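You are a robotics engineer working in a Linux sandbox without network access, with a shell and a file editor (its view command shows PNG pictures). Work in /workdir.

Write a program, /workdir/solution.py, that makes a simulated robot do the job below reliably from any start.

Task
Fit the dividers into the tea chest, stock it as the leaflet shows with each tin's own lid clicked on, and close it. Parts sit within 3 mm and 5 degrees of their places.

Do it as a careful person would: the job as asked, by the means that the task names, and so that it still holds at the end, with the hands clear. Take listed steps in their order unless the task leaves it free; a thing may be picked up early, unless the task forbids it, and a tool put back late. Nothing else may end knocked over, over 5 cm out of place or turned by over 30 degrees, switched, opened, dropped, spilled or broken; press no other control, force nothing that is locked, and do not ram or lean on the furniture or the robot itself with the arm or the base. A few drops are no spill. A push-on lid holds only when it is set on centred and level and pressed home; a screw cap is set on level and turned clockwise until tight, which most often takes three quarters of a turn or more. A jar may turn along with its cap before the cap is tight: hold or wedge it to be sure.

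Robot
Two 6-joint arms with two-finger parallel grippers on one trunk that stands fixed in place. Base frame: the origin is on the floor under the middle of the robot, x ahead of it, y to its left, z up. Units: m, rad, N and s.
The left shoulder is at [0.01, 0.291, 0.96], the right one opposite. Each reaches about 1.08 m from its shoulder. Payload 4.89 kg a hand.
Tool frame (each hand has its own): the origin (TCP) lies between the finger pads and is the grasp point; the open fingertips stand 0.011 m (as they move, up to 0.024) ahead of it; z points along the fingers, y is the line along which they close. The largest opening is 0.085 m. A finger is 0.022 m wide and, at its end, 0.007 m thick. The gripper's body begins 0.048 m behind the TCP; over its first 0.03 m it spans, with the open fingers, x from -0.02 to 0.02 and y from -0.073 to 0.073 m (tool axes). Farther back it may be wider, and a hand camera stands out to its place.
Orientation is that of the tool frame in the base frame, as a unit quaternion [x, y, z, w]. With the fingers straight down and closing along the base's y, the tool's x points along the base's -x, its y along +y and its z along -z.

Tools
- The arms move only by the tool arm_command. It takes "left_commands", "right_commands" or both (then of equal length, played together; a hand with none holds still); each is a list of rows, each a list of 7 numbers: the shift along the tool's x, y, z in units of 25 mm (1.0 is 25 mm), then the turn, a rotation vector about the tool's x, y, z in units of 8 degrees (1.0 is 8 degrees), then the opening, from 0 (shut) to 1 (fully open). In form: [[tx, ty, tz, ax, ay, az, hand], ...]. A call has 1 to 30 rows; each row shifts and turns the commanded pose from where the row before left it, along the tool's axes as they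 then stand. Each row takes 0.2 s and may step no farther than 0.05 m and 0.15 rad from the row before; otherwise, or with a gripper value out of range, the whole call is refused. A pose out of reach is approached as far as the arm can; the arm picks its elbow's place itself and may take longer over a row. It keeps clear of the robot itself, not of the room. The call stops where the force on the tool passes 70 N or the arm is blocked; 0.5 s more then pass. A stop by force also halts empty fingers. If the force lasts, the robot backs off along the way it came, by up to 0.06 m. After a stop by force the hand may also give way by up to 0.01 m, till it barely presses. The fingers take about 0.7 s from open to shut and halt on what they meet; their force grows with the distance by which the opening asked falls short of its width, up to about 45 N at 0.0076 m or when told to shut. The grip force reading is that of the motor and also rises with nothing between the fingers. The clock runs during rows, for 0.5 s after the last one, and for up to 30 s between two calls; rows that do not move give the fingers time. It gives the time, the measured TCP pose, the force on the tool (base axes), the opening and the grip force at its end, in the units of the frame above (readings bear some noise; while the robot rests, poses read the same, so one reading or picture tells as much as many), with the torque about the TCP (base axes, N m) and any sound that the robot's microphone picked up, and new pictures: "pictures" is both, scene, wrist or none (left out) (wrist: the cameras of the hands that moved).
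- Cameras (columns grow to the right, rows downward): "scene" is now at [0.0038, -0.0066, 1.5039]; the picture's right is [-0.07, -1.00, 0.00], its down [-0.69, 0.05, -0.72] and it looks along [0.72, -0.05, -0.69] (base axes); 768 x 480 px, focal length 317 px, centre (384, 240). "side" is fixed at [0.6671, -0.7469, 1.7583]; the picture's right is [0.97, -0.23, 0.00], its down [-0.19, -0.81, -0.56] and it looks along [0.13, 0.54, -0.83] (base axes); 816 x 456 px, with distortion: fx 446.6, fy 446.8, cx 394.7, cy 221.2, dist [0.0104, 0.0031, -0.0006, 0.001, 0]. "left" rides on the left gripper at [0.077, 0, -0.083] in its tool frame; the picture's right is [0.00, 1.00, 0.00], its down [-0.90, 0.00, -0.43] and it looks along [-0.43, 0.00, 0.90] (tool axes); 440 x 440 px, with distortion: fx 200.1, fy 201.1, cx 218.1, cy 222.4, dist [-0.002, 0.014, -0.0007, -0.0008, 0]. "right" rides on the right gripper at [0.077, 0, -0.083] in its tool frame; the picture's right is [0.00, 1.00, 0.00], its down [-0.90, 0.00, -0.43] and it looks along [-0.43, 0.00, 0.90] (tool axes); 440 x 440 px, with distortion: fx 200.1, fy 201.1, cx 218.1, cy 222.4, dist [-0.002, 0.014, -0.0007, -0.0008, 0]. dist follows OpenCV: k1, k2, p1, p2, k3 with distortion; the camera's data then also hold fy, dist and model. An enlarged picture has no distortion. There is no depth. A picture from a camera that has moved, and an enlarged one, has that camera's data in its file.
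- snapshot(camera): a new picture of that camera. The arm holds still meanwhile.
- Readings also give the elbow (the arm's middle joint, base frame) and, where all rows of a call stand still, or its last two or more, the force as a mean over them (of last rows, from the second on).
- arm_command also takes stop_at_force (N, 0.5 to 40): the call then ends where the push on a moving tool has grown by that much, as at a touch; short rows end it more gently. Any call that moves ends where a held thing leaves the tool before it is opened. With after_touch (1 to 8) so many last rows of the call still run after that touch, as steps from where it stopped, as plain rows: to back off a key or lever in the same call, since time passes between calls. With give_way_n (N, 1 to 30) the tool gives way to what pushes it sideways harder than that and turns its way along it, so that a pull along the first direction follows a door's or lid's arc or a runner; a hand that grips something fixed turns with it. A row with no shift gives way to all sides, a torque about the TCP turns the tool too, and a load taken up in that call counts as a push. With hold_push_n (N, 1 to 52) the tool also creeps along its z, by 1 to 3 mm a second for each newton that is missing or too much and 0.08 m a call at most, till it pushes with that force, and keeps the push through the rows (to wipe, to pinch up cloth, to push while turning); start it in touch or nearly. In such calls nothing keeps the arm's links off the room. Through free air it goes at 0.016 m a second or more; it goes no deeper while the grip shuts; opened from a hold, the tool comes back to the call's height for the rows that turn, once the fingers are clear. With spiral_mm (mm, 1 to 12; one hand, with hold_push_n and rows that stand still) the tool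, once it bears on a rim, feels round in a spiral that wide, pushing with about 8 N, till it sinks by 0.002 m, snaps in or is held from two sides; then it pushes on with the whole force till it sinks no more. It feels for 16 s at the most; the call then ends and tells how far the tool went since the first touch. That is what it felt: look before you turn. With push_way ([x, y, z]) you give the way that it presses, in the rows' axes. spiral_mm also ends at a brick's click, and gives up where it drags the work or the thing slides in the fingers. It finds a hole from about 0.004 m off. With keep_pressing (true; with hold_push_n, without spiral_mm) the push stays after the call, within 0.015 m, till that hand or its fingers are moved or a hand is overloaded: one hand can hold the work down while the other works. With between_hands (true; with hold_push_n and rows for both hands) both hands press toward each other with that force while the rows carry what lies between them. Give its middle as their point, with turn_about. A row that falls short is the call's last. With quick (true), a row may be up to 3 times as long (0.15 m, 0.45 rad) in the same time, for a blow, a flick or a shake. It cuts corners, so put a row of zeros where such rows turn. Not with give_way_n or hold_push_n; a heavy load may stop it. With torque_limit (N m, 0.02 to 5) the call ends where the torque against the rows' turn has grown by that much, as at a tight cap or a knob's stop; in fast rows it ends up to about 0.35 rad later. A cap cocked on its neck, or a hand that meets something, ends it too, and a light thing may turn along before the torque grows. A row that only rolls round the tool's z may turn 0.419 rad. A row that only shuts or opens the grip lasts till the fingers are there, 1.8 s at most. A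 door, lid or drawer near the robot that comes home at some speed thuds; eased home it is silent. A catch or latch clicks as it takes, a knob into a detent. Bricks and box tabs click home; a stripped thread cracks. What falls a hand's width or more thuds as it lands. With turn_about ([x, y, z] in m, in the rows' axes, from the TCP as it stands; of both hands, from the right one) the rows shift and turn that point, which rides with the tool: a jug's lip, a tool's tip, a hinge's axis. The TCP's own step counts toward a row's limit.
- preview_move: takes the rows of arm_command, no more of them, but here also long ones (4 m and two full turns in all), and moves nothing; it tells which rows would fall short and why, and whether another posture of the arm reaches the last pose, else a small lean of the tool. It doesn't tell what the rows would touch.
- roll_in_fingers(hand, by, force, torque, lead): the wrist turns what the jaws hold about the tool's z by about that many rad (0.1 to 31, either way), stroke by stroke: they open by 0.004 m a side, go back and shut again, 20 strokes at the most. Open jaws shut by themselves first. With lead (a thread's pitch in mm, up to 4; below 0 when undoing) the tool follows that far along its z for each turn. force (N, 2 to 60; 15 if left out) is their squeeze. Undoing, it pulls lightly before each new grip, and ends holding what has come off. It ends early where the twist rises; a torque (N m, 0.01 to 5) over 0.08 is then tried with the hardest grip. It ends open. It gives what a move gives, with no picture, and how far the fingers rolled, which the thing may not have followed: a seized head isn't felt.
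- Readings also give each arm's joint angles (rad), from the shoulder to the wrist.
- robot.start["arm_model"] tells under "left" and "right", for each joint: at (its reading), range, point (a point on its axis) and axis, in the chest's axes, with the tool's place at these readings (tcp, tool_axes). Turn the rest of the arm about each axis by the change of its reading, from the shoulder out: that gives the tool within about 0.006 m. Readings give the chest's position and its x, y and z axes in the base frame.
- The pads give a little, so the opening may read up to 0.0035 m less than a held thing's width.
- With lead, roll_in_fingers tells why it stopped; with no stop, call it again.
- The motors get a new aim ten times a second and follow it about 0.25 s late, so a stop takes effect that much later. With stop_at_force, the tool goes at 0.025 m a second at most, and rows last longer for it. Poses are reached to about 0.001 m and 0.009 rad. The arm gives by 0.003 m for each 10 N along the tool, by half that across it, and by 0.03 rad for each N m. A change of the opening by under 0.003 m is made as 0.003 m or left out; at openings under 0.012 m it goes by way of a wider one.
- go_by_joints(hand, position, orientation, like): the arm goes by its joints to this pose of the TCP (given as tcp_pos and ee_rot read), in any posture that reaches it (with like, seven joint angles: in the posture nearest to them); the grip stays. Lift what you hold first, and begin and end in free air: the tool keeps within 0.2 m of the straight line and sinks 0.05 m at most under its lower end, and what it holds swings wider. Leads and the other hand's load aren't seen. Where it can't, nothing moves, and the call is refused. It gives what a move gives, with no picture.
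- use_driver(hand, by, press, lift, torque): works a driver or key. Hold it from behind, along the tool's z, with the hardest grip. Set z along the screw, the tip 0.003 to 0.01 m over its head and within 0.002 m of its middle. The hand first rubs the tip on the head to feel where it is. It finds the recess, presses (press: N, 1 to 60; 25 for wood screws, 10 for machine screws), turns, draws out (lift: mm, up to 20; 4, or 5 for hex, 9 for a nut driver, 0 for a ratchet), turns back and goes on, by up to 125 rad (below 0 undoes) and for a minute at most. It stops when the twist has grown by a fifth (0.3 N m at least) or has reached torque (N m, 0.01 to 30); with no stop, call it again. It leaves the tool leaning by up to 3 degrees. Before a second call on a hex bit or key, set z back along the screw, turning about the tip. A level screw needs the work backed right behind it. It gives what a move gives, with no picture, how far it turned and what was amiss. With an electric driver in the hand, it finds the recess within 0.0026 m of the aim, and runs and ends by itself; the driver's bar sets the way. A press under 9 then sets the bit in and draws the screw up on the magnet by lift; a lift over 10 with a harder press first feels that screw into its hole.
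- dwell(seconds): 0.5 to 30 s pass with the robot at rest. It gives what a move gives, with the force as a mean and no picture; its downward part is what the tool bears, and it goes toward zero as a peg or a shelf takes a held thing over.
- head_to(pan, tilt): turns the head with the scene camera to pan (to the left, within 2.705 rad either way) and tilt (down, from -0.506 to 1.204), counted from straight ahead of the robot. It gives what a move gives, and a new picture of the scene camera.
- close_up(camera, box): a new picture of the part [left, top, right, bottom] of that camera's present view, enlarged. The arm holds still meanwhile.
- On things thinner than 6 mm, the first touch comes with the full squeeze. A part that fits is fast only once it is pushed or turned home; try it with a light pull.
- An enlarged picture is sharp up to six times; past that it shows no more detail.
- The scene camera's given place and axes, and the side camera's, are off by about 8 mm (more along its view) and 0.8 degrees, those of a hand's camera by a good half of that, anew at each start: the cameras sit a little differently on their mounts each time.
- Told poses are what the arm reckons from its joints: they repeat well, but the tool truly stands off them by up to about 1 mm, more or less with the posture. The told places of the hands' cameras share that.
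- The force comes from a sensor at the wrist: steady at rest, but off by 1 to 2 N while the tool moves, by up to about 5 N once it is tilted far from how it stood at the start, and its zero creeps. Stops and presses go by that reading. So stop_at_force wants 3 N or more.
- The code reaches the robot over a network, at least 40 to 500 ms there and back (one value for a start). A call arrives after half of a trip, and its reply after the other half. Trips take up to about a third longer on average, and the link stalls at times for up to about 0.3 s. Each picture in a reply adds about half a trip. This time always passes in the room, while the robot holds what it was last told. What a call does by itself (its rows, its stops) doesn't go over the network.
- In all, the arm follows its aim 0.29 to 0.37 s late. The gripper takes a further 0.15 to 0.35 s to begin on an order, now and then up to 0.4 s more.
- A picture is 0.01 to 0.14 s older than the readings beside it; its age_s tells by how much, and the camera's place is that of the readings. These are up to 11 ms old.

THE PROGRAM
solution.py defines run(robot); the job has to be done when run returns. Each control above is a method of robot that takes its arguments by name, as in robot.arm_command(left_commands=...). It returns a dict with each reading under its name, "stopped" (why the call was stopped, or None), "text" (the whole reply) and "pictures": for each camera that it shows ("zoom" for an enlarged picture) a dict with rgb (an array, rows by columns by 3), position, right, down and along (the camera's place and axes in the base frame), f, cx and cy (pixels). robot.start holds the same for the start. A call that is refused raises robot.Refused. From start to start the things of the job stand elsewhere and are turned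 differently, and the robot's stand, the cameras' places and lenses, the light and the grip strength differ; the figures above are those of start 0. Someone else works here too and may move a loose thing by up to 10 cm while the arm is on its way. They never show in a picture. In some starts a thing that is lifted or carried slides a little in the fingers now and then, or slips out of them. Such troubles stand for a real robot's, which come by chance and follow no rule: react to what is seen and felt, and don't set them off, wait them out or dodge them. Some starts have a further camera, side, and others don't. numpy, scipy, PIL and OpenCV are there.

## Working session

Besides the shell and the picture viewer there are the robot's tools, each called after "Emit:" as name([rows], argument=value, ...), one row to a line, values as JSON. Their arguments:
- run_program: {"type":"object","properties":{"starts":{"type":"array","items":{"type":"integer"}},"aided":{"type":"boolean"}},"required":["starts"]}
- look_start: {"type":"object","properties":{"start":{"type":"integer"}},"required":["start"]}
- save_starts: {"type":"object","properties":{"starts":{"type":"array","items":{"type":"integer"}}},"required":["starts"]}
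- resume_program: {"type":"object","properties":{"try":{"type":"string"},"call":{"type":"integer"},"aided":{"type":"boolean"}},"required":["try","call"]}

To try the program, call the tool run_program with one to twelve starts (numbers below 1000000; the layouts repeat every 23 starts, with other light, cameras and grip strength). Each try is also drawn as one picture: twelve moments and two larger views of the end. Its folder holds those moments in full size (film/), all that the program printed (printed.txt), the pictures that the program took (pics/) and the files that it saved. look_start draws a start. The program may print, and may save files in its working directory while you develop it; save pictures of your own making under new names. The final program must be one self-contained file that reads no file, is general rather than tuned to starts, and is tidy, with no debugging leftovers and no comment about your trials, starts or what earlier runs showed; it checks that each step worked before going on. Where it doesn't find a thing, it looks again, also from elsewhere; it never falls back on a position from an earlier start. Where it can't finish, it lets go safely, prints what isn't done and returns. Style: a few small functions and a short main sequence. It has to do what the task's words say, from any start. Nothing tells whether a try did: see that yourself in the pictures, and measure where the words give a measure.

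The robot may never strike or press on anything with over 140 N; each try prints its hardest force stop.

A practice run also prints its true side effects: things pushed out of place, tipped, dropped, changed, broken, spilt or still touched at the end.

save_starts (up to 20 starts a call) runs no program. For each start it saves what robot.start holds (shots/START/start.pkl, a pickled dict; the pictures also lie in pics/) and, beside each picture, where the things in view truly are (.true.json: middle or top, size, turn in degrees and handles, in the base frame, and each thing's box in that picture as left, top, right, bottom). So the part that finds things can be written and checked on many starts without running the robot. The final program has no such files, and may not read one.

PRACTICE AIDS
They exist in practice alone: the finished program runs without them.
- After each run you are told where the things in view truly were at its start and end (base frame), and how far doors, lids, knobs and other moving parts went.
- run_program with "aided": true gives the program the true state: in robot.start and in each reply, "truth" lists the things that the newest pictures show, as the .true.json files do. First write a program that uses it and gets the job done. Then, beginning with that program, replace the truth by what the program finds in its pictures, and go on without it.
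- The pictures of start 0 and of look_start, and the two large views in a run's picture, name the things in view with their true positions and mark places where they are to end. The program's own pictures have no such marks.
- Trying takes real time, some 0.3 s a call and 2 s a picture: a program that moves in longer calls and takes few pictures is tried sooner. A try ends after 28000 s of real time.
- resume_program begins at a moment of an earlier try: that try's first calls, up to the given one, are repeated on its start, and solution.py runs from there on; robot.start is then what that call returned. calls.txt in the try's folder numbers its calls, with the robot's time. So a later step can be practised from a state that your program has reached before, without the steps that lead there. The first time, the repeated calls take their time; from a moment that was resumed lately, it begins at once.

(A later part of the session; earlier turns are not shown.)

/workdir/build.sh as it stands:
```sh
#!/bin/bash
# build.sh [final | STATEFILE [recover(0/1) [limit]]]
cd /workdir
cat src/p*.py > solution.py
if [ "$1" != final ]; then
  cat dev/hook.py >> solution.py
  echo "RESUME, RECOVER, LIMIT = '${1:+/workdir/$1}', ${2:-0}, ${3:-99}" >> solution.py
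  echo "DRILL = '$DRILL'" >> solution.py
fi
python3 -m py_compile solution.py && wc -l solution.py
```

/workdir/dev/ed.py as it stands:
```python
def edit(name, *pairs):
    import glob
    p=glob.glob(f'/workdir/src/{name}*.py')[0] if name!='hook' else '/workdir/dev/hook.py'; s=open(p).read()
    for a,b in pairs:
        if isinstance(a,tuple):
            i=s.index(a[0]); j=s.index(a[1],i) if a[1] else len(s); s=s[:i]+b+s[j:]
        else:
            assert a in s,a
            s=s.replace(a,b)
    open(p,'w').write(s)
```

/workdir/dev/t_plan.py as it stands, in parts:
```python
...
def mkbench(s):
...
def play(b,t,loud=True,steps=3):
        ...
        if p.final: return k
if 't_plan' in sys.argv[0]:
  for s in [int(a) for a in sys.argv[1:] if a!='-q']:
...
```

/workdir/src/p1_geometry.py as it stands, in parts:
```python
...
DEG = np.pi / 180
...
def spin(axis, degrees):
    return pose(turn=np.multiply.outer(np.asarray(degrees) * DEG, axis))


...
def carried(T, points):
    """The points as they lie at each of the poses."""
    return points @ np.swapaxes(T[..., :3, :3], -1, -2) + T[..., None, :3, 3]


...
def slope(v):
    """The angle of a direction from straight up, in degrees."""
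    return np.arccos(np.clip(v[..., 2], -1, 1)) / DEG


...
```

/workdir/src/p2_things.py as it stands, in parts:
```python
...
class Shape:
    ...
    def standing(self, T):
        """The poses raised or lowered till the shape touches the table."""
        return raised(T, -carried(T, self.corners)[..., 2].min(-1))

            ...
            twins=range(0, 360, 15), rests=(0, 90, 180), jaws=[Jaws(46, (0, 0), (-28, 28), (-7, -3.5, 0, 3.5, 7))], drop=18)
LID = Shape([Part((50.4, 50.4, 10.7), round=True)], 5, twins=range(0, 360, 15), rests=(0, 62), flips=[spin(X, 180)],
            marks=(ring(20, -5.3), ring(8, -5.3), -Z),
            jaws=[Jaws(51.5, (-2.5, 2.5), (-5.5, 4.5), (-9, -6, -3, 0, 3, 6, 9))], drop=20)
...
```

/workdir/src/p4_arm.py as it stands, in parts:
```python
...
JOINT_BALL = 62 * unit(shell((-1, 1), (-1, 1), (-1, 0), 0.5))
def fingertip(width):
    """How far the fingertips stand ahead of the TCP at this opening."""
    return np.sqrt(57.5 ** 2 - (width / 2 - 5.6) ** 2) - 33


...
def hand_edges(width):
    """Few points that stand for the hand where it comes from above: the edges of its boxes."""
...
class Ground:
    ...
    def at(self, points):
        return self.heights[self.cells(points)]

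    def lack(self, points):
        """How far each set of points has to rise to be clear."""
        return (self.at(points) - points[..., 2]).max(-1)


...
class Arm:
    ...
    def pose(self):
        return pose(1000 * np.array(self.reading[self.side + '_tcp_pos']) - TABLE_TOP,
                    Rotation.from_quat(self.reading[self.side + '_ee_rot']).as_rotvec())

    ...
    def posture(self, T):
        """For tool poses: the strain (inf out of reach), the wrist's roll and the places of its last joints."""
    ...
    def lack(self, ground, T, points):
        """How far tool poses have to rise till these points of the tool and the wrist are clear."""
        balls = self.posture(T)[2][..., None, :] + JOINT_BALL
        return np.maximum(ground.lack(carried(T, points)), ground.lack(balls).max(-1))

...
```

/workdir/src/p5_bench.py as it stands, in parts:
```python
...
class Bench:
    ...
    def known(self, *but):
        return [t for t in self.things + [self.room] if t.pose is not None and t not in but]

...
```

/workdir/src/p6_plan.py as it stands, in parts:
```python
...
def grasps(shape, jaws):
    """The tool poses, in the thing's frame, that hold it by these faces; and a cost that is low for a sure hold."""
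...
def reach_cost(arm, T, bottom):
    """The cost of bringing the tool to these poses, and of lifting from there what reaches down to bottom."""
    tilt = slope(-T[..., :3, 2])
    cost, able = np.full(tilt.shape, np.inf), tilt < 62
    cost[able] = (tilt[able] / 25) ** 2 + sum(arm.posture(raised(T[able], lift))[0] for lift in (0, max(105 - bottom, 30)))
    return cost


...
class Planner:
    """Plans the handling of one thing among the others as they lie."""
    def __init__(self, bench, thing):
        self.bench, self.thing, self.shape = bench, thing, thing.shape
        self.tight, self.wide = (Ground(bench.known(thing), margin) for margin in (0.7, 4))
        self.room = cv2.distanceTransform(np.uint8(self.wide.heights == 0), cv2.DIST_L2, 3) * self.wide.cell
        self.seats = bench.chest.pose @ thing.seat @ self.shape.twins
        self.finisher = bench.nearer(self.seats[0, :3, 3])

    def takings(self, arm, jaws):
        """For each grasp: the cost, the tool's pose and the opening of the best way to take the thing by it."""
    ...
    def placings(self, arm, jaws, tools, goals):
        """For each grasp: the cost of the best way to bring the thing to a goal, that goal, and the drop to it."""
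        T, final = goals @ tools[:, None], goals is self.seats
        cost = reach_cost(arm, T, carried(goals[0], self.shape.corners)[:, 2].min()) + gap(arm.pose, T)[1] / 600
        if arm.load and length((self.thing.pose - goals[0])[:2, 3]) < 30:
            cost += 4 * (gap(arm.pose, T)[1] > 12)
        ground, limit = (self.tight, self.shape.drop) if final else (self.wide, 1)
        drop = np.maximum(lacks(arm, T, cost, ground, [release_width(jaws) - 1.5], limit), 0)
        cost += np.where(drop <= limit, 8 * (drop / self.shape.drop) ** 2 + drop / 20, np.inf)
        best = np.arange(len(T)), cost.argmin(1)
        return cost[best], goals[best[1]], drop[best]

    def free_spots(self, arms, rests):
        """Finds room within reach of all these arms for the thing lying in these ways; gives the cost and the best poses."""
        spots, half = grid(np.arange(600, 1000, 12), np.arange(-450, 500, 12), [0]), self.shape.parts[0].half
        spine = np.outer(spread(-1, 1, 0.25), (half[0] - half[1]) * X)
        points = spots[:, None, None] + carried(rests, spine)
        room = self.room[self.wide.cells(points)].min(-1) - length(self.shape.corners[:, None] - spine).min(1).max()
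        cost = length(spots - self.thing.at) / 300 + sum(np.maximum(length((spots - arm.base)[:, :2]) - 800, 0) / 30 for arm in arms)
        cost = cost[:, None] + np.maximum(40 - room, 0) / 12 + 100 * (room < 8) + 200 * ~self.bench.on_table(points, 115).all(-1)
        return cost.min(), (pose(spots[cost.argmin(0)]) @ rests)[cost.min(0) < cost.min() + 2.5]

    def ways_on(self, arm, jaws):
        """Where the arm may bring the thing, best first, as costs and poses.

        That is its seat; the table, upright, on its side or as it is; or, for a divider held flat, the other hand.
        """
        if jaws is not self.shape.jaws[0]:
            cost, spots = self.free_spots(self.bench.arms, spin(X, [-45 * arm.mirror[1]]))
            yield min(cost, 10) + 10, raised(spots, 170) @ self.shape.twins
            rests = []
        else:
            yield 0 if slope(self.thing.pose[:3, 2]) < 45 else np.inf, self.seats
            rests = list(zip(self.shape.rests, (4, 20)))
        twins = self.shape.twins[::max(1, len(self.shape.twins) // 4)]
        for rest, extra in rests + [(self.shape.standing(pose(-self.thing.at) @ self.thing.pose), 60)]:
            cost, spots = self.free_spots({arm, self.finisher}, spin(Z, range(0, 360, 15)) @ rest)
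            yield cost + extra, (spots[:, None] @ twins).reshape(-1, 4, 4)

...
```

```bash
cd /workdir && cat > dev/t_flip.py <<'EOF'
exec(open('/workdir/dev/t_plan.py').read().replace("'t_plan' in sys.argv[0]","0"))
for s in [int(a) for a in sys.argv[1:]]:
    b,order=mkbench(s); print('start',s)
    for t in order:
        if t.pose is not None and t.shape is LID:
            t.pose=t.pose@spin(X,180); print('   at',t.at); play(b,t,True,1)
        t.pose=b.chest.pose@t.seat
EOF
python3 dev/t_flip.py 0 1 2 3 4 5; python3 dev/t_plan.py -q 0 1 2 3 4 5 6 7
```

```text
start 0
   at [1104.  -459.     5.5]
  red tin lid            right cost 77.0 open 16 tilt 40/40 tip x-9 z-2.9 drop 0.0 [696.0 -66.0 5.4 yaw 173.0 tilt 180.0] 1.9s 
   at [914.  -94.    5.5]
  green tin lid          right cost 69.4 open 16 tilt  5/ 5 tip x0 z3.3 drop 0.0 [696.0 -66.0 5.4 yaw -169.0 tilt 180.0] 2.1s 
start 1
   at [ 778.  -261.     5.5]
  red tin lid            right cost 70.5 open 16 tilt  0/ 0 tip x0 z4.0 drop 0.0 [696.0 -174.0 5.4 yaw -174.0 tilt 180.0] 1.9s 
   at [733.  177.    5.5]
  green tin lid          left  cost 67.9 open 16 tilt  0/ 0 tip x0 z4.0 drop 0.0 [732.0 174.0 5.4 yaw -177.0 tilt 180.0] 2.9s 
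start 2
   at [ 829.  -474.     5.5]
  red tin lid            right cost 67.9 open 16 tilt  0/ 0 tip x0 z4.0 drop 0.0 [828.0 -450.0 5.4 yaw 178.0 tilt 180.0] 1.9s 
   at [960.  121.    5.5]
  green tin lid          left  cost 69.9 open 16 tilt 15/15 tip x-6 z1.2 drop 0.0 [828.0 198.0 5.4 yaw 167.0 tilt 180.0] 1.9s 
start 3
   at [ 992.  -265.     5.5]
  red tin lid            right cost 70.5 open 16 tilt 15/15 tip x-6 z1.2 drop 0.0 [720.0 6.0 5.4 yaw -179.0 tilt 180.0] 1.6s 
   at [891.  241.    5.5]
  green tin lid          left  cost 68.6 open 16 tilt  0/ 0 tip x0 z4.0 drop 0.0 [816.0 414.0 5.4 yaw -148.0 tilt 180.0] 2.3s 
start 4
   at [ 899.  -268.     5.5]
  red tin lid            right cost 68.9 open 16 tilt  0/ 0 tip x0 z4.0 drop 0.0 [696.0 -66.0 5.4 yaw 174.0 tilt 180.0] 1.8s 
   at [688.   67.    5.5]
  green tin lid          left  cost 69.1 open 16 tilt  0/ 0 tip x0 z4.0 drop 0.0 [696.0 66.0 5.4 yaw 177.0 tilt 180.0] 2.8s 
start 5
   at [ 991.  -287.     5.5]
  red tin lid            right cost 70.7 open 16 tilt 15/15 tip x-6 z1.2 drop 0.0 [720.0 6.0 5.4 yaw -173.0 tilt 180.0] 1.6s 
   at [930.   -5.    5.5]
  green tin lid          right cost 71.0 open 16 tilt 15/15 tip x0 z1.2 drop 0.0 [720.0 6.0 5.4 yaw -179.0 tilt 180.0] 2.1s 
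start 0
start 1
start 2
start 3
  purple tea bag carton  right cost 12.0 open 16 tilt  0/ 0 tip x0 z3.7 drop 0.0 [696.0 -66.0 29.8 yaw 0.0 tilt 0.0] 0.6s 
start 4
start 5
start 6
start 7
```

```bash
cd /workdir && cat > /tmp/t.py <<'EOF'
exec(open('/workdir/dev/t_plan.py').read().replace("'t_plan' in sys.argv[0]","0"))
b,order=mkbench(1); t=b.lids['green']; t.pose=t.pose@spin(X,180); P=Planner(b,t); a=b.arms[0]; j=LID.jaws[0]
cost,T,op=P.takings(a,j); tools,own=grasps(LID,j)
ang=np.round(np.arctan2(tools[:,0,2],tools[:,2,2])/DEG)
for x in np.unique(ang[np.isfinite(cost)]):
    sel=np.where((ang==x)&np.isfinite(cost))[0]; out=[]
    for r in (55,62,70,75):
        G=LID.standing(spin(X,[r]))[0]@LID.twins[[0,6,12,18]]; U=G@tools[sel][:,None]; pts=hand_edges(52)
        tilt=slope(-U[...,:3,2]); low=carried(U,pts)[...,2].min(-1); low[tilt>tilt.min()+1]=-99
        out.append('r%d tilt %.0f low %.0f'%(r,tilt.min(),low.max()))
    print(x,len(sel),'%.1f'%cost[sel].min(),*out,sep=' | ')
EOF
python3 /tmp/t.py
```

```text
-40.0 | 6 | 8.4 | r55 tilt 85 low -33 | r62 tilt 78 low -19 | r70 tilt 70 low -3 | r75 tilt 65 low 8
-35.0 | 16 | 5.9 | r55 tilt 90 low -39 | r62 tilt 83 low -25 | r70 tilt 75 low -9 | r75 tilt 70 low 1
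-30.0 | 18 | 5.0 | r55 tilt 95 low -48 | r62 tilt 88 low -31 | r70 tilt 80 low -16 | r75 tilt 75 low -6
-25.0 | 19 | 4.6 | r55 tilt 100 low -58 | r62 tilt 93 low -42 | r70 tilt 85 low -25 | r75 tilt 80 low -15
-20.0 | 22 | 4.3 | r55 tilt 105 low -66 | r62 tilt 98 low -50 | r70 tilt 90 low -31 | r75 tilt 85 low -21
-15.0 | 33 | 3.8 | r55 tilt 110 low -70 | r62 tilt 103 low -55 | r70 tilt 95 low -36 | r75 tilt 90 low -24
-10.0 | 38 | 3.5 | r55 tilt 115 low -79 | r62 tilt 108 low -64 | r70 tilt 100 low -47 | r75 tilt 95 low -36
-5.0 | 51 | 3.0 | r55 tilt 120 low -86 | r62 tilt 113 low -73 | r70 tilt 105 low -57 | r75 tilt 100 low -46
0.0 | 56 | 2.7 | r55 tilt 125 low -93 | r62 tilt 118 low -81 | r70 tilt 110 low -67 | r75 tilt 105 low -57
5.0 | 51 | 3.0 | r55 tilt 120 low -99 | r62 tilt 113 low -99 | r70 tilt 105 low -98 | r75 tilt 100 low -88
10.0 | 38 | 3.5 | r55 tilt 115 low -99 | r62 tilt 108 low -99 | r70 tilt 100 low -89 | r75 tilt 95 low -78
15.0 | 33 | 3.8 | r55 tilt 110 low -99 | r62 tilt 103 low -96 | r70 tilt 95 low -79 | r75 tilt 90 low -67
20.0 | 22 | 4.3 | r55 tilt 105 low -99 | r62 tilt 98 low -92 | r70 tilt 90 low -74 | r75 tilt 85 low -64
25.0 | 19 | 4.8 | r55 tilt 100 low -99 | r62 tilt 93 low -85 | r70 tilt 85 low -68 | r75 tilt 80 low -58
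30.0 | 18 | 5.1 | r55 tilt 95 low -90 | r62 tilt 88 low -74 | r70 tilt 80 low -58 | r75 tilt 75 low -48
35.0 | 16 | 5.7 | r55 tilt 90 low -82 | r62 tilt 83 low -68 | r70 tilt 75 low -51 | r75 tilt 70 low -40
40.0 | 1 | 11.0 | r55 tilt 85 low -81 | r62 tilt 78 low -66 | r70 tilt 70 low -47 | r75 tilt 65 low -35
```

```bash
cd /workdir && cat > /tmp/t.py <<'EOF'
exec(open('/workdir/dev/t_plan.py').read().replace("'t_plan' in sys.argv[0]","0"))
b,order=mkbench(1); t=b.lids['green']; t.pose=t.pose@spin(X,180); P=Planner(b,t); a=b.arms[0]; j=LID.jaws[0]
cost,T,op=P.takings(a,j); tools,own=grasps(LID,j)
ang=np.round(np.arctan2(tools[:,0,2],tools[:,2,2])/DEG)
for x in (-50,-45,-40,40,45,50,55,60):
    sel=np.where(ang==x)[0]; U=t.pose@LID.twins@tools[sel][:,None]
    low=carried(U[:,0],hand_edges(60))[...,2].min(-1); tips=(tools[sel]@pose(fingertip(51.5)*Z))[:,:3,3]
    print(x,len(sel),'best low',low.max().round(1),tips[low.argmax()],'reachable',np.isfinite(reach_cost(a,U[low.argmax()],0)).sum(),'lack',a.lack(P.wide,U[low.argmax()],hand_edges(60)).min().round(1))
EOF
python3 /tmp/t.py
```

```text
-50 90 best low -0.6 [-9.   0.  -8.5] reachable 20 lack 15.4
-45 93 best low 7.5 [-9.   0.  -8.5] reachable 21 lack 6.3
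-40 94 best low 6.9 [-9.    0.   -7.11] reachable 21 lack 0.5
40 94 best low 6.9 [ 6.    0.   -7.11] reachable 22 lack 0.5
45 93 best low 7.5 [ 9.   0.  -8.5] reachable 19 lack 6.3
50 90 best low 6.7 [ 6.   0.  -8.5] reachable 17 lack 15.6
55 90 best low 6.0 [ 6.   0.  -8.5] reachable 16 lack 24.8
60 88 best low 5.4 [ 6.   0.  -8.5] reachable 15 lack 30.3
```

```bash
cd /workdir && cat >> /tmp/t.py <<'EOF'
for x in (45,60):
    sel=np.where(ang==x)[0]; U=t.pose@LID.twins@tools[sel][:,None]; low=carried(U[:,0],hand_edges(60))[...,2].min(-1); V=U[low.argmax()]
    print(np.round(np.arctan2(V[:,1,2],V[:,0,2])/DEG)); print(P.wide.lack(carried(V,hand_edges(60))).round()); print(P.wide.lack(a.posture(V)[2][...,None,:]+JOINT_BALL).max(-1).round()); print(a.posture(V)[0].round())
for x in b.known(): print(x.name,x.at.round())
EOF
python3 /tmp/t.py | tail -n +9
```

```text
[  93.   78.   63.   48.   33.   18.    3.  -12.  -27.  -42.  -57.  -72.  -87. -102. -117. -132. -147. -162. -177.  168.  153.  138.  123.  108.]
[34. 27.  6. 17. 17. 17. 24. 24. 24. 13. 13. 13. 13. 27. 27. 34. 34. 31. 24. 21. 24. 31. 34. 42.]
[ -78.  -85.  -83. -106.  -87.  -75.  -69.  -67.  -70.  -79.  -94. -117. -109. -106. -130.  -82.  -70.  -70.  -70.  -70.  -70.  -82.  -64.  -70.]
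[ 0.  0.  0.  0.  0.  1. inf inf  1.  0.  0.  0.  0.  0.  0.  0.  0.  0.  1.  2.  2.  0.  0.  0.]
[  93.   78.   63.   48.   33.   18.    3.  -12.  -27.  -42.  -57.  -72.  -87. -102. -117. -132. -147. -162. -177.  168.  153.  138.  123.  108.]
[48. 45. 34. 47. 47. 47. 39. 36. 36. 36. 30. 30. 35. 45. 55. 55. 61. 61. 49. 39. 49. 61. 61. 55.]
[-30. -30. -30. -22. -15.  -3.   2.   3.   1.  -7. -24. -54. -45. -52. -69. -69. -28.  -9.  -9. -16.  -9. -16. -16. -44.]
[ 0.  0.  0.  0.  0.  1. inf inf inf  0.  0.  0.  0.  0.  0.  0.  1. inf inf inf inf inf inf  0.]
tea chest [873. 135.  37.]
tea chest lid [895. 439.  17.]
rack [700. 469.   0.]
long divider [750. 461.  28.]
short divider 1 [717. 467.  28.]
short divider 2 [683. 472.  28.]
short divider 3 [650. 478.  28.]
white tea bag carton [634. 122.  30.]
orange tea bag carton [1036. -227.   30.]
teal tea bag carton [707. -68.  30.]
purple tea bag carton [727.  20.  30.]
red tea tin [714. 256.  28.]
yellow tea tin [ 744. -162.   28.]
green tea tin [1022. -104.   28.]
blue tea tin [ 618. -144.   28.]
red tin lid [ 778. -261.    6.]
green tin lid [733. 177.   6.]
room [0. 0. 0.]
```

```bash
cd /workdir && python3 - <<'EOF'
exec(open('/workdir/dev/ed.py').read())
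edit('p6',("        cost = cost[:, None] + np.maximum(40 - room, 0) / 12 +","        cost = cost[:, None] + np.maximum((40 if self.upright else 130) - room, 0) / 12 +"),
("yield 0 if slope(self.thing.pose[:3, 2]) < 45 else np.inf, self.seats","yield 0 if self.upright else np.inf, self.seats"),
("self.bench, self.thing, self.shape = bench, thing, thing.shape","self.bench, self.thing, self.shape, self.upright = bench, thing, thing.shape, slope(thing.pose[:3, 2]) < 45"))
EOF
sed -i 's/play(b,t,True,1)/play(b,t,True,2)/' dev/t_flip.py; python3 dev/t_flip.py 0 1 2 3 4 5
```

```text
start 0
   at [1104.  -459.     5.5]
  red tin lid            right cost 84.5 open 16 tilt 40/40 tip x-9 z-2.9 drop 0.0 [696.0 -66.0 5.4 yaw 173.0 tilt 180.0] 1.6s 
  red tin lid            left  cost 71.2 open 16 tilt  0/ 0 tip x0 z4.0 drop 0.0 [852.0 498.0 5.4 yaw 173.0 tilt 180.0] 2.9s 
   at [914.  -94.    5.5]
  green tin lid          right cost 76.9 open 16 tilt  5/ 5 tip x0 z3.3 drop 0.0 [696.0 -66.0 5.4 yaw -169.0 tilt 180.0] 1.8s 
  green tin lid          left  cost 71.3 open 16 tilt  0/ 0 tip x0 z4.0 drop 0.0 [852.0 498.0 5.4 yaw 176.0 tilt 180.0] 3.2s 
start 1
   at [ 778.  -261.     5.5]
  red tin lid            right cost 72.7 open 16 tilt  0/ 0 tip x0 z4.0 drop 0.0 [696.0 -270.0 5.4 yaw -174.0 tilt 180.0] 1.7s 
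  red tin lid            right cost 72.4 open 16 tilt  0/ 0 tip x0 z4.0 drop 0.0 [696.0 -270.0 5.4 yaw -174.0 tilt 180.0] 1.9s 
   at [733.  177.    5.5]
  green tin lid          left  cost 70.3 open 16 tilt  0/ 0 tip x0 z4.0 drop 0.0 [696.0 282.0 5.4 yaw -177.0 tilt 180.0] 2.8s 
  green tin lid          left  cost 69.9 open 16 tilt  0/ 0 tip x0 z4.0 drop 0.0 [696.0 282.0 5.4 yaw -177.0 tilt 180.0] 2.1s 
start 2
   at [ 829.  -474.     5.5]
  red tin lid            right cost 69.2 open 16 tilt  0/ 0 tip x0 z4.0 drop 0.0 [888.0 -390.0 5.4 yaw 178.0 tilt 180.0] 1.6s 
  red tin lid            right cost 68.8 open 16 tilt  0/ 0 tip x0 z4.0 drop 0.0 [888.0 -390.0 5.4 yaw 178.0 tilt 180.0] 1.6s 
   at [960.  121.    5.5]
  green tin lid          left  cost 73.9 open 16 tilt 15/15 tip x-6 z1.2 drop 0.0 [948.0 174.0 5.4 yaw -178.0 tilt 180.0] 1.6s 
  green tin lid          left  cost 73.2 open 16 tilt 10/10 tip x-3 z1.9 drop 0.0 [948.0 174.0 5.4 yaw -178.0 tilt 180.0] 1.6s 
start 3
   at [ 992.  -265.     5.5]
  red tin lid            right cost 76.9 open 16 tilt 15/15 tip x-6 z1.2 drop 0.0 [696.0 6.0 5.4 yaw -179.0 tilt 180.0] 1.4s 
  red tin lid            left  cost 74.1 open 16 tilt  0/ 0 tip x0 z4.0 drop 0.0 [696.0 6.0 5.4 yaw -179.0 tilt 180.0] 2.7s 
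   at [891.  241.    5.5]
  green tin lid          left  cost 74.0 open 16 tilt 10/10 tip x0 z1.9 drop 0.0 [984.0 270.0 5.4 yaw 167.0 tilt 180.0] 1.9s 
  green tin lid          left  cost 73.8 open 16 tilt 10/10 tip x0 z1.9 drop 0.0 [984.0 270.0 5.4 yaw -178.0 tilt 180.0] 1.4s 
start 4
   at [ 899.  -268.     5.5]
  red tin lid            right cost 75.9 open 16 tilt  0/ 0 tip x0 z4.0 drop 0.0 [696.0 -42.0 5.4 yaw 174.0 tilt 180.0] 1.6s 
  red tin lid            left  cost 74.0 open 16 tilt  0/ 0 tip x0 z4.0 drop 0.0 [696.0 198.0 5.4 yaw 174.0 tilt 180.0] 2.8s 
   at [688.   67.    5.5]
  green tin lid          right cost 70.7 open 16 tilt  0/ 0 tip x0 z4.0 drop 0.0 [852.0 -402.0 5.4 yaw 177.0 tilt 180.0] 2.4s 
  green tin lid          right cost 69.1 open 16 tilt  0/ 0 tip x0 z4.0 drop 0.0 [852.0 -402.0 5.4 yaw 177.0 tilt 180.0] 1.5s 
start 5
   at [ 991.  -287.     5.5]
  red tin lid            right cost 75.8 open 16 tilt 15/15 tip x-6 z1.2 drop 0.0 [696.0 -306.0 5.4 yaw -173.0 tilt 180.0] 1.5s 
  red tin lid            right cost 73.3 open 16 tilt  0/ 0 tip x0 z4.0 drop 0.0 [696.0 -306.0 5.4 yaw -173.0 tilt 180.0] 2.0s 
   at [930.   -5.    5.5]
  green tin lid          right cost 77.0 open 16 tilt 15/15 tip x0 z1.2 drop 0.0 [696.0 -306.0 5.4 yaw -179.0 tilt 180.0] 1.8s 
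  green tin lid          right cost 73.4 open 16 tilt  0/ 0 tip x0 z4.0 drop 0.0 [696.0 -306.0 5.4 yaw -179.0 tilt 180.0] 2.0s 
```

```bash
cd /workdir && python3 - <<'EOF'
exec(open('/workdir/dev/ed.py').read())
edit('p6',("        ground, limit = (self.tight, self.shape.drop) if final else (self.wide, 1)\n","        ground, limit = self.tight if final else self.wide, 1 if self.upright and not final else self.shape.drop\n"))
EOF
python3 dev/t_flip.py 0 1 2 3 4 5
```

```text
start 0
   at [1104.  -459.     5.5]
  red tin lid            right cost 84.5 open 16 tilt 40/40 tip x-9 z-2.9 drop 0.0 [696.0 -66.0 5.4 yaw 173.0 tilt 180.0] 1.9s 
  red tin lid            left  cost 51.8 open 16 tilt 60/58 tip x6 z-5.7 drop 18.5 [852.0 498.0 24.8 yaw -0.0 tilt 62.0] 3.0s 
   at [914.  -94.    5.5]
  green tin lid          right cost 56.8 open 16 tilt 60/58 tip x6 z-5.7 drop 18.5 [696.0 -66.0 24.8 yaw -0.0 tilt 62.0] 1.9s 
  green tin lid          left  cost 19.6 open 16 tilt 17/45 tip x9 z-0.2 drop 3.6 [852.0 498.0 5.3 yaw 0.0 tilt 0.0] 4.9s 
start 1
   at [ 778.  -261.     5.5]
  red tin lid            right cost 53.2 open 16 tilt 60/58 tip x6 z-5.7 drop 18.5 [696.0 -270.0 24.8 yaw -0.0 tilt 62.0] 1.7s 
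  red tin lid            right cost 20.2 open 16 tilt 32/30 tip x9 z-2.9 drop 4.1 [696.0 -270.0 5.3 yaw 0.0 tilt 0.0] 3.9s 
   at [733.  177.    5.5]
  green tin lid          left  cost 50.9 open 16 tilt 60/58 tip x6 z-5.7 drop 18.5 [696.0 282.0 24.8 yaw -0.0 tilt 62.0] 2.7s 
  green tin lid          left  cost 17.7 open 16 tilt 32/30 tip x9 z-2.9 drop 4.1 [696.0 282.0 5.3 yaw 0.0 tilt 0.0] 3.8s 
start 2
   at [ 829.  -474.     5.5]
  red tin lid            right cost 49.7 open 16 tilt 60/58 tip x6 z-5.7 drop 18.5 [888.0 -390.0 24.8 yaw 45.0 tilt 62.0] 1.8s 
  red tin lid            right cost 17.2 open 16 tilt 25/40 tip x9 z-1.5 drop 4.3 [888.0 -390.0 5.3 yaw 15.0 tilt 0.0] 2.7s 
   at [960.  121.    5.5]
  green tin lid          left  cost 53.0 open 16 tilt 60/58 tip x6 z-5.7 drop 18.5 [948.0 174.0 24.8 yaw -30.0 tilt 62.0] 1.6s 
  green tin lid          left  cost 32.0 open 16 tilt  8/ 8 tip x9 z-4.3 drop 0.0 [948.0 174.0 24.8 yaw -0.0 tilt 62.0] 1.5s 
start 3
   at [ 992.  -265.     5.5]
  red tin lid            right cost 56.1 open 16 tilt 60/58 tip x6 z-5.7 drop 18.5 [696.0 6.0 24.8 yaw -0.0 tilt 62.0] 1.4s 
  red tin lid            left  cost 22.0 open 16 tilt 27/35 tip x9 z-2.9 drop 4.9 [696.0 6.0 5.3 yaw 0.0 tilt 0.0] 4.8s 
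   at [891.  241.    5.5]
  green tin lid          left  cost 53.6 open 16 tilt 60/58 tip x6 z-5.7 drop 18.5 [984.0 270.0 24.8 yaw -45.0 tilt 62.0] 2.1s 
  green tin lid          left  cost 26.6 open 16 tilt 26/60 tip x-9 z0.5 drop 4.7 [984.0 270.0 5.3 yaw 105.0 tilt 0.0] 1.7s 
start 4
   at [ 899.  -268.     5.5]
  red tin lid            right cost 56.4 open 16 tilt 60/58 tip x6 z-5.7 drop 18.5 [696.0 -42.0 24.8 yaw -0.0 tilt 62.0] 1.6s 
  red tin lid            left  cost 21.9 open 16 tilt 22/40 tip x9 z-1.5 drop 4.3 [696.0 198.0 5.3 yaw 0.0 tilt 0.0] 4.9s 
   at [688.   67.    5.5]
  green tin lid          right cost 51.3 open 16 tilt 60/58 tip x6 z-5.7 drop 18.5 [852.0 -402.0 24.8 yaw -0.0 tilt 62.0] 2.2s 
  green tin lid          right cost 17.5 open 16 tilt 17/45 tip x9 z-0.8 drop 4.3 [852.0 -402.0 5.3 yaw 0.0 tilt 0.0] 2.1s 
start 5
   at [ 991.  -287.     5.5]
  red tin lid            right cost 55.0 open 16 tilt 60/58 tip x6 z-5.7 drop 18.5 [696.0 -306.0 24.8 yaw -0.0 tilt 62.0] 1.6s 
  red tin lid            right cost 21.1 open 16 tilt 32/30 tip x9 z-2.9 drop 4.1 [696.0 -306.0 5.3 yaw 0.0 tilt 0.0] 3.9s 
   at [930.   -5.    5.5]
  green tin lid          right cost 55.3 open 16 tilt 60/58 tip x6 z-5.7 drop 18.5 [696.0 -306.0 24.8 yaw -0.0 tilt 62.0] 1.7s 
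  green tin lid          right cost 21.2 open 16 tilt 32/30 tip x9 z-2.9 drop 4.1 [696.0 -306.0 5.3 yaw 0.0 tilt 0.0] 3.7s 
```

```bash
cd /workdir && python3 - <<'EOF'
exec(open('/workdir/dev/ed.py').read())
edit('p6',("        ground, limit = self.tight if final else self.wide, 1 if self.upright and not final else self.shape.drop\n","        ground, limit = self.tight if final else self.wide, self.shape.drop\n"),
("8 * (drop / self.shape.drop) ** 2 + drop / 20, np.inf)","8 * (drop / limit) ** 2 + drop / (20 if final else 2), np.inf)"))
edit('p2',("rests=(0, 62)","rests=(0, 65)"))
EOF
python3 dev/t_flip.py 0 1 2 | grep -v "at \["; python3 dev/t_plan.py -q 8 9 10 11 12 13 14 15 16 17 18 19 20 21 22
```

```text
start 0
  red tin lid            right cost 84.5 open 16 tilt 40/40 tip x-9 z-2.9 drop 0.0 [696.0 -66.0 5.4 yaw 173.0 tilt 180.0] 1.9s 
  red tin lid            left  cost 51.1 open 16 tilt 60/55 tip x3 z-5.7 drop 8.1 [852.0 498.0 25.1 yaw -0.0 tilt 65.0] 2.9s 
  green tin lid          right cost 56.1 open 16 tilt 60/55 tip x3 z-5.7 drop 8.1 [696.0 -66.0 25.1 yaw -0.0 tilt 65.0] 1.8s 
  green tin lid          left  cost 20.4 open 16 tilt 20/45 tip x9 z3.3 drop 0.2 [852.0 498.0 5.3 yaw 0.0 tilt 0.0] 4.4s 
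start 1
  red tin lid            right cost 52.5 open 16 tilt 60/55 tip x3 z-5.7 drop 8.1 [696.0 -270.0 25.1 yaw -0.0 tilt 65.0] 1.6s 
  red tin lid            right cost 21.0 open 16 tilt 30/35 tip x9 z1.9 drop 0.1 [696.0 -270.0 5.3 yaw 0.0 tilt 0.0] 3.9s 
  green tin lid          left  cost 50.2 open 16 tilt 60/55 tip x3 z-5.7 drop 8.1 [696.0 282.0 25.1 yaw -0.0 tilt 65.0] 2.6s 
  green tin lid          left  cost 18.5 open 16 tilt 30/35 tip x9 z1.9 drop 0.1 [696.0 282.0 5.3 yaw 0.0 tilt 0.0] 3.6s 
start 2
  red tin lid            right cost 49.0 open 16 tilt 60/55 tip x3 z-5.7 drop 8.1 [888.0 -390.0 25.1 yaw 45.0 tilt 65.0] 1.7s 
  red tin lid            right cost 18.1 open 16 tilt 23/45 tip x9 z3.3 drop 0.2 [888.0 -390.0 5.4 yaw 15.0 tilt 0.0] 2.4s 
  green tin lid          left  cost 52.3 open 16 tilt 60/55 tip x3 z-5.7 drop 8.1 [948.0 174.0 25.1 yaw -30.0 tilt 65.0] 1.6s 
  green tin lid          left  cost 32.0 open 16 tilt 10/10 tip x9 z-2.9 drop 0.0 [948.0 174.0 25.1 yaw -0.0 tilt 65.0] 1.6s 
start 8
start 9
start 10
start 11
start 12
start 13
start 14
  red tea tin            right cost 11.5 open 16 tilt  0/ 0 tip x0 z1.2 drop 0.0 [780.0 -90.0 27.9 yaw 0.0 tilt 0.0] 0.9s 
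  blue tea tin           right cost 13.4 open 16 tilt 10/10 tip x4 z1.2 drop 0.0 [780.0 -90.0 27.9 yaw 0.0 tilt 0.0] 0.8s 
start 15
  blue tea tin           right cost 10.2 open 16 tilt 10/10 tip x0 z1.2 drop 0.0 [696.0 -78.0 27.9 yaw 0.0 tilt 0.0] 0.8s 
start 16
  blue tea tin           right cost 8.9 open 16 tilt  0/ 0 tip x0 z1.2 drop 0.0 [696.0 -66.0 27.9 yaw 0.0 tilt 0.0] 1.1s 
start 17
start 18
start 19
start 20
start 21
start 22
```

```bash
cd /workdir && W=200 dev/lg 019_start50 40 330 'survey|best|onward|hover|feel|grip change|STOP|mark_votes' | grep -vE ' see ' | head -90; cat runs/019_start50/printed.txt
```

```text
45 take -> opening 45.1 force 26.7 grip [9.0 0.0 22.3 y0.0 t40.0]
45 set_down green tea tin
53 find_again green tea tin cpu 53 pics 24
53 free_hands 
57 seek green tea tin(array([ 810., -370., 23.]),)
63 seek -> [810.9 -370.1 23.0 y165.1 t90.0]TRUE [ 812. -371. 23.] y165.0 t90
63 DRILL OK
63 fit green tea tin cpu 68 pics 28
65 take green tea tin[810.9 -370.1 23.0 y165.1 t90.0]
71 take -> opening 45.1 force 26.8 grip [9.6 0.0 22.6 y180.0 t140.0]
71 set_down green tea tin
77 seek green tea tin(array([ 810. , -370. , 27.9]),)
83 seek -> [810.5 -370.3 27.9 y3.5]TRUE [ 812. -371. 28.] y-117.0
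83 take green tea tin[810.5 -370.3 27.9 y3.5]
89 take -> opening 45.5 force 26.6 grip [-6.8 0.0 23.3 y180.0 t180.0]
89 set_down green tea tin
106 remedy -> green tea tin off [-0.9 -0.4 0.1] proud 0.2 turn 0.3 ok TRUE [-0.2 -1.2 -0. ] t0
106 DRILL OK
106 DRILL topple green tin lid
108 take green tin lid[687.1 66.7 5.3 y-70.3 t180.0]
114 take -> opening 52.2 force 29.0 grip [9.0 0.0 16.7 y0.0 t45.0]
114 set_down green tin lid
120 take green tin lid[820.0 -220.0 25.2 y-102.5 t90.0]
131 take -> opening 51.1 force 30.2 grip [-9.5 0.0 19.2 y180.0 t175.0]
131 set_down green tin lid
137 find_again green tin lid cpu 114 pics 53
137 free_hands 
141 seek green tin lid(array([ 820. , -220. , 5.3]),)
147 seek -> [819.4 -218.9 5.4 y-114.9 t180.0]TRUE [ 821. -220. 5.] y66.0 t180
147 DRILL OK
147 fit green tin lid cpu 125 pics 57
149 take green tin lid[819.4 -218.9 5.4 y-114.9 t180.0]
155 take -> opening 50.4 force 26.6 grip [-8.1 0.0 17.0 y0.0 t45.0]
155 set_down green tin lid
162 seek green tin lid(array([ 820. , -220. , 25.2]),)
168 seek -> [807.6 -194.4 5.4 y-5.5]TRUE [ 809. -195. 5.] y-118.0 t180
168 take green tin lid[807.6 -194.4 5.4 y-5.5]
174 take -> opening 51.1 force 27.0 grip [-8.6 0.0 17.6 y180.0 t180.0]
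174 set_down green tin lid
191 remedy -> green tin lid off [-0.5 -1.3 7.7] proud 7.8 turn 1.5 PUSH TRUE [ 0.4 -2.1 6.5] t180
191 press green tin lid at [0. 6.8 5.3] force 5 drag (array([3.1, 2.5, 0. ]), np.float64(0.0))
204 remedy -> green tin lid off [-3. 0.1 7.8] proud 7.8 turn 2.0 PUSH TRUE [-2.8 -0.5 6.5] t180
204 press green tin lid at [-7.2 0. 5.4] force 5 drag (array([-2.6, 3.1, 0. ]), np.float64(0.0))
217 remedy -> green tin lid off [-5.3 -1.4 7.7] proud 7.8 turn 1.4 PUSH TRUE [-4.6 -1.7 6.5] t180
217 press green tin lid at [0. 6.8 5.3] force 5 drag (array([3.1, 2.5, 0. ]), np.float64(0.0))
230 remedy -> green tin lid off [-7.7 1.1 7.5] proud 7.7 turn 4.0 PUSH TRUE [-7. 1. 6.5] t180
230 press green tin lid at [0. 6.8 5.4] force 5 drag (array([3. , 2.7, 0. ]), np.float64(0.0))
243 remedy -> green tin lid off [-9.4 1.5 7.7] proud 7.8 turn 4.2 PUSH TRUE [-9.1 1.7 6.5] t180
243 press green tin lid at [0. 1.3 5.4] force 5 drag (array([3. , 2.7, 0. ]), np.float64(0.0))
248 take green tin lid[872.3 -52.1 70.2 y-48.0 t0.2]
256 take -> opening 50.0 force 26.4 grip [-8.9 0.0 16.4 y180.0 t180.0]
256 set_down green tin lid
273 remedy -> green tin lid off [-0.7 0.3 7.6] proud 7.8 turn 2.3 PUSH TRUE [-0.8 -0.3 6.5] t180
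273 press green tin lid at [3.8 0. 5.4] force 5 drag (array([ 2.6, -3.1, 0. ]), np.float64(0.0))
286 remedy -> green tin lid off [0.7 1.7 7.5] proud 7.6 turn 1.1 PUSH TRUE [1.1 1. 6.5] t180
286 press green tin lid at [6.8 0. 5.4] force 5 drag (array([ 2.5, -3.1, 0. ]), np.float64(0.0))
299 remedy -> green tin lid off [1.3 1.7 7.6] proud 7.6 turn 1.5 PUSH TRUE [2.1 1.1 6.5] t180
299 press green tin lid at [1.3 0. 5.4] force 5 drag (array([ 2.5, -3.1, 0. ]), np.float64(0.0))
312 remedy -> green tin lid off [2.1 1.8 7.4] proud 7.6 turn 0.8 PUSH TRUE [3.1 1.1 6.5] t180
312 press green tin lid at [ 5.7 -0. 5.3] force 5 drag (array([ 2.5, -3.1, 0. ]), np.float64(0.0))
325 remedy -> green tin lid off [2.1 1.8 7.5] proud 7.5 turn 1.5 PUSH TRUE [3.1 1.1 6.5] t180
325 press green tin lid at [5.7 0. 5.4] force 5 drag (array([ 2.5, -3.1, 0. ]), np.float64(0.0))
330 take green tin lid[871.4 -63.6 70.0 y-50.7 t0.2]
330 take TROUBLE no way to take the green tin lid
330 make_room green tin lid
330 take orange carton[731.4 -164.6 29.8 y23.0]
```

```bash
cd /workdir && DRILL=drops ./build.sh && df -h . | tail -1
```

```text
1882 solution.py
/dev/vda        252G  3.2G   78G   4% /
```

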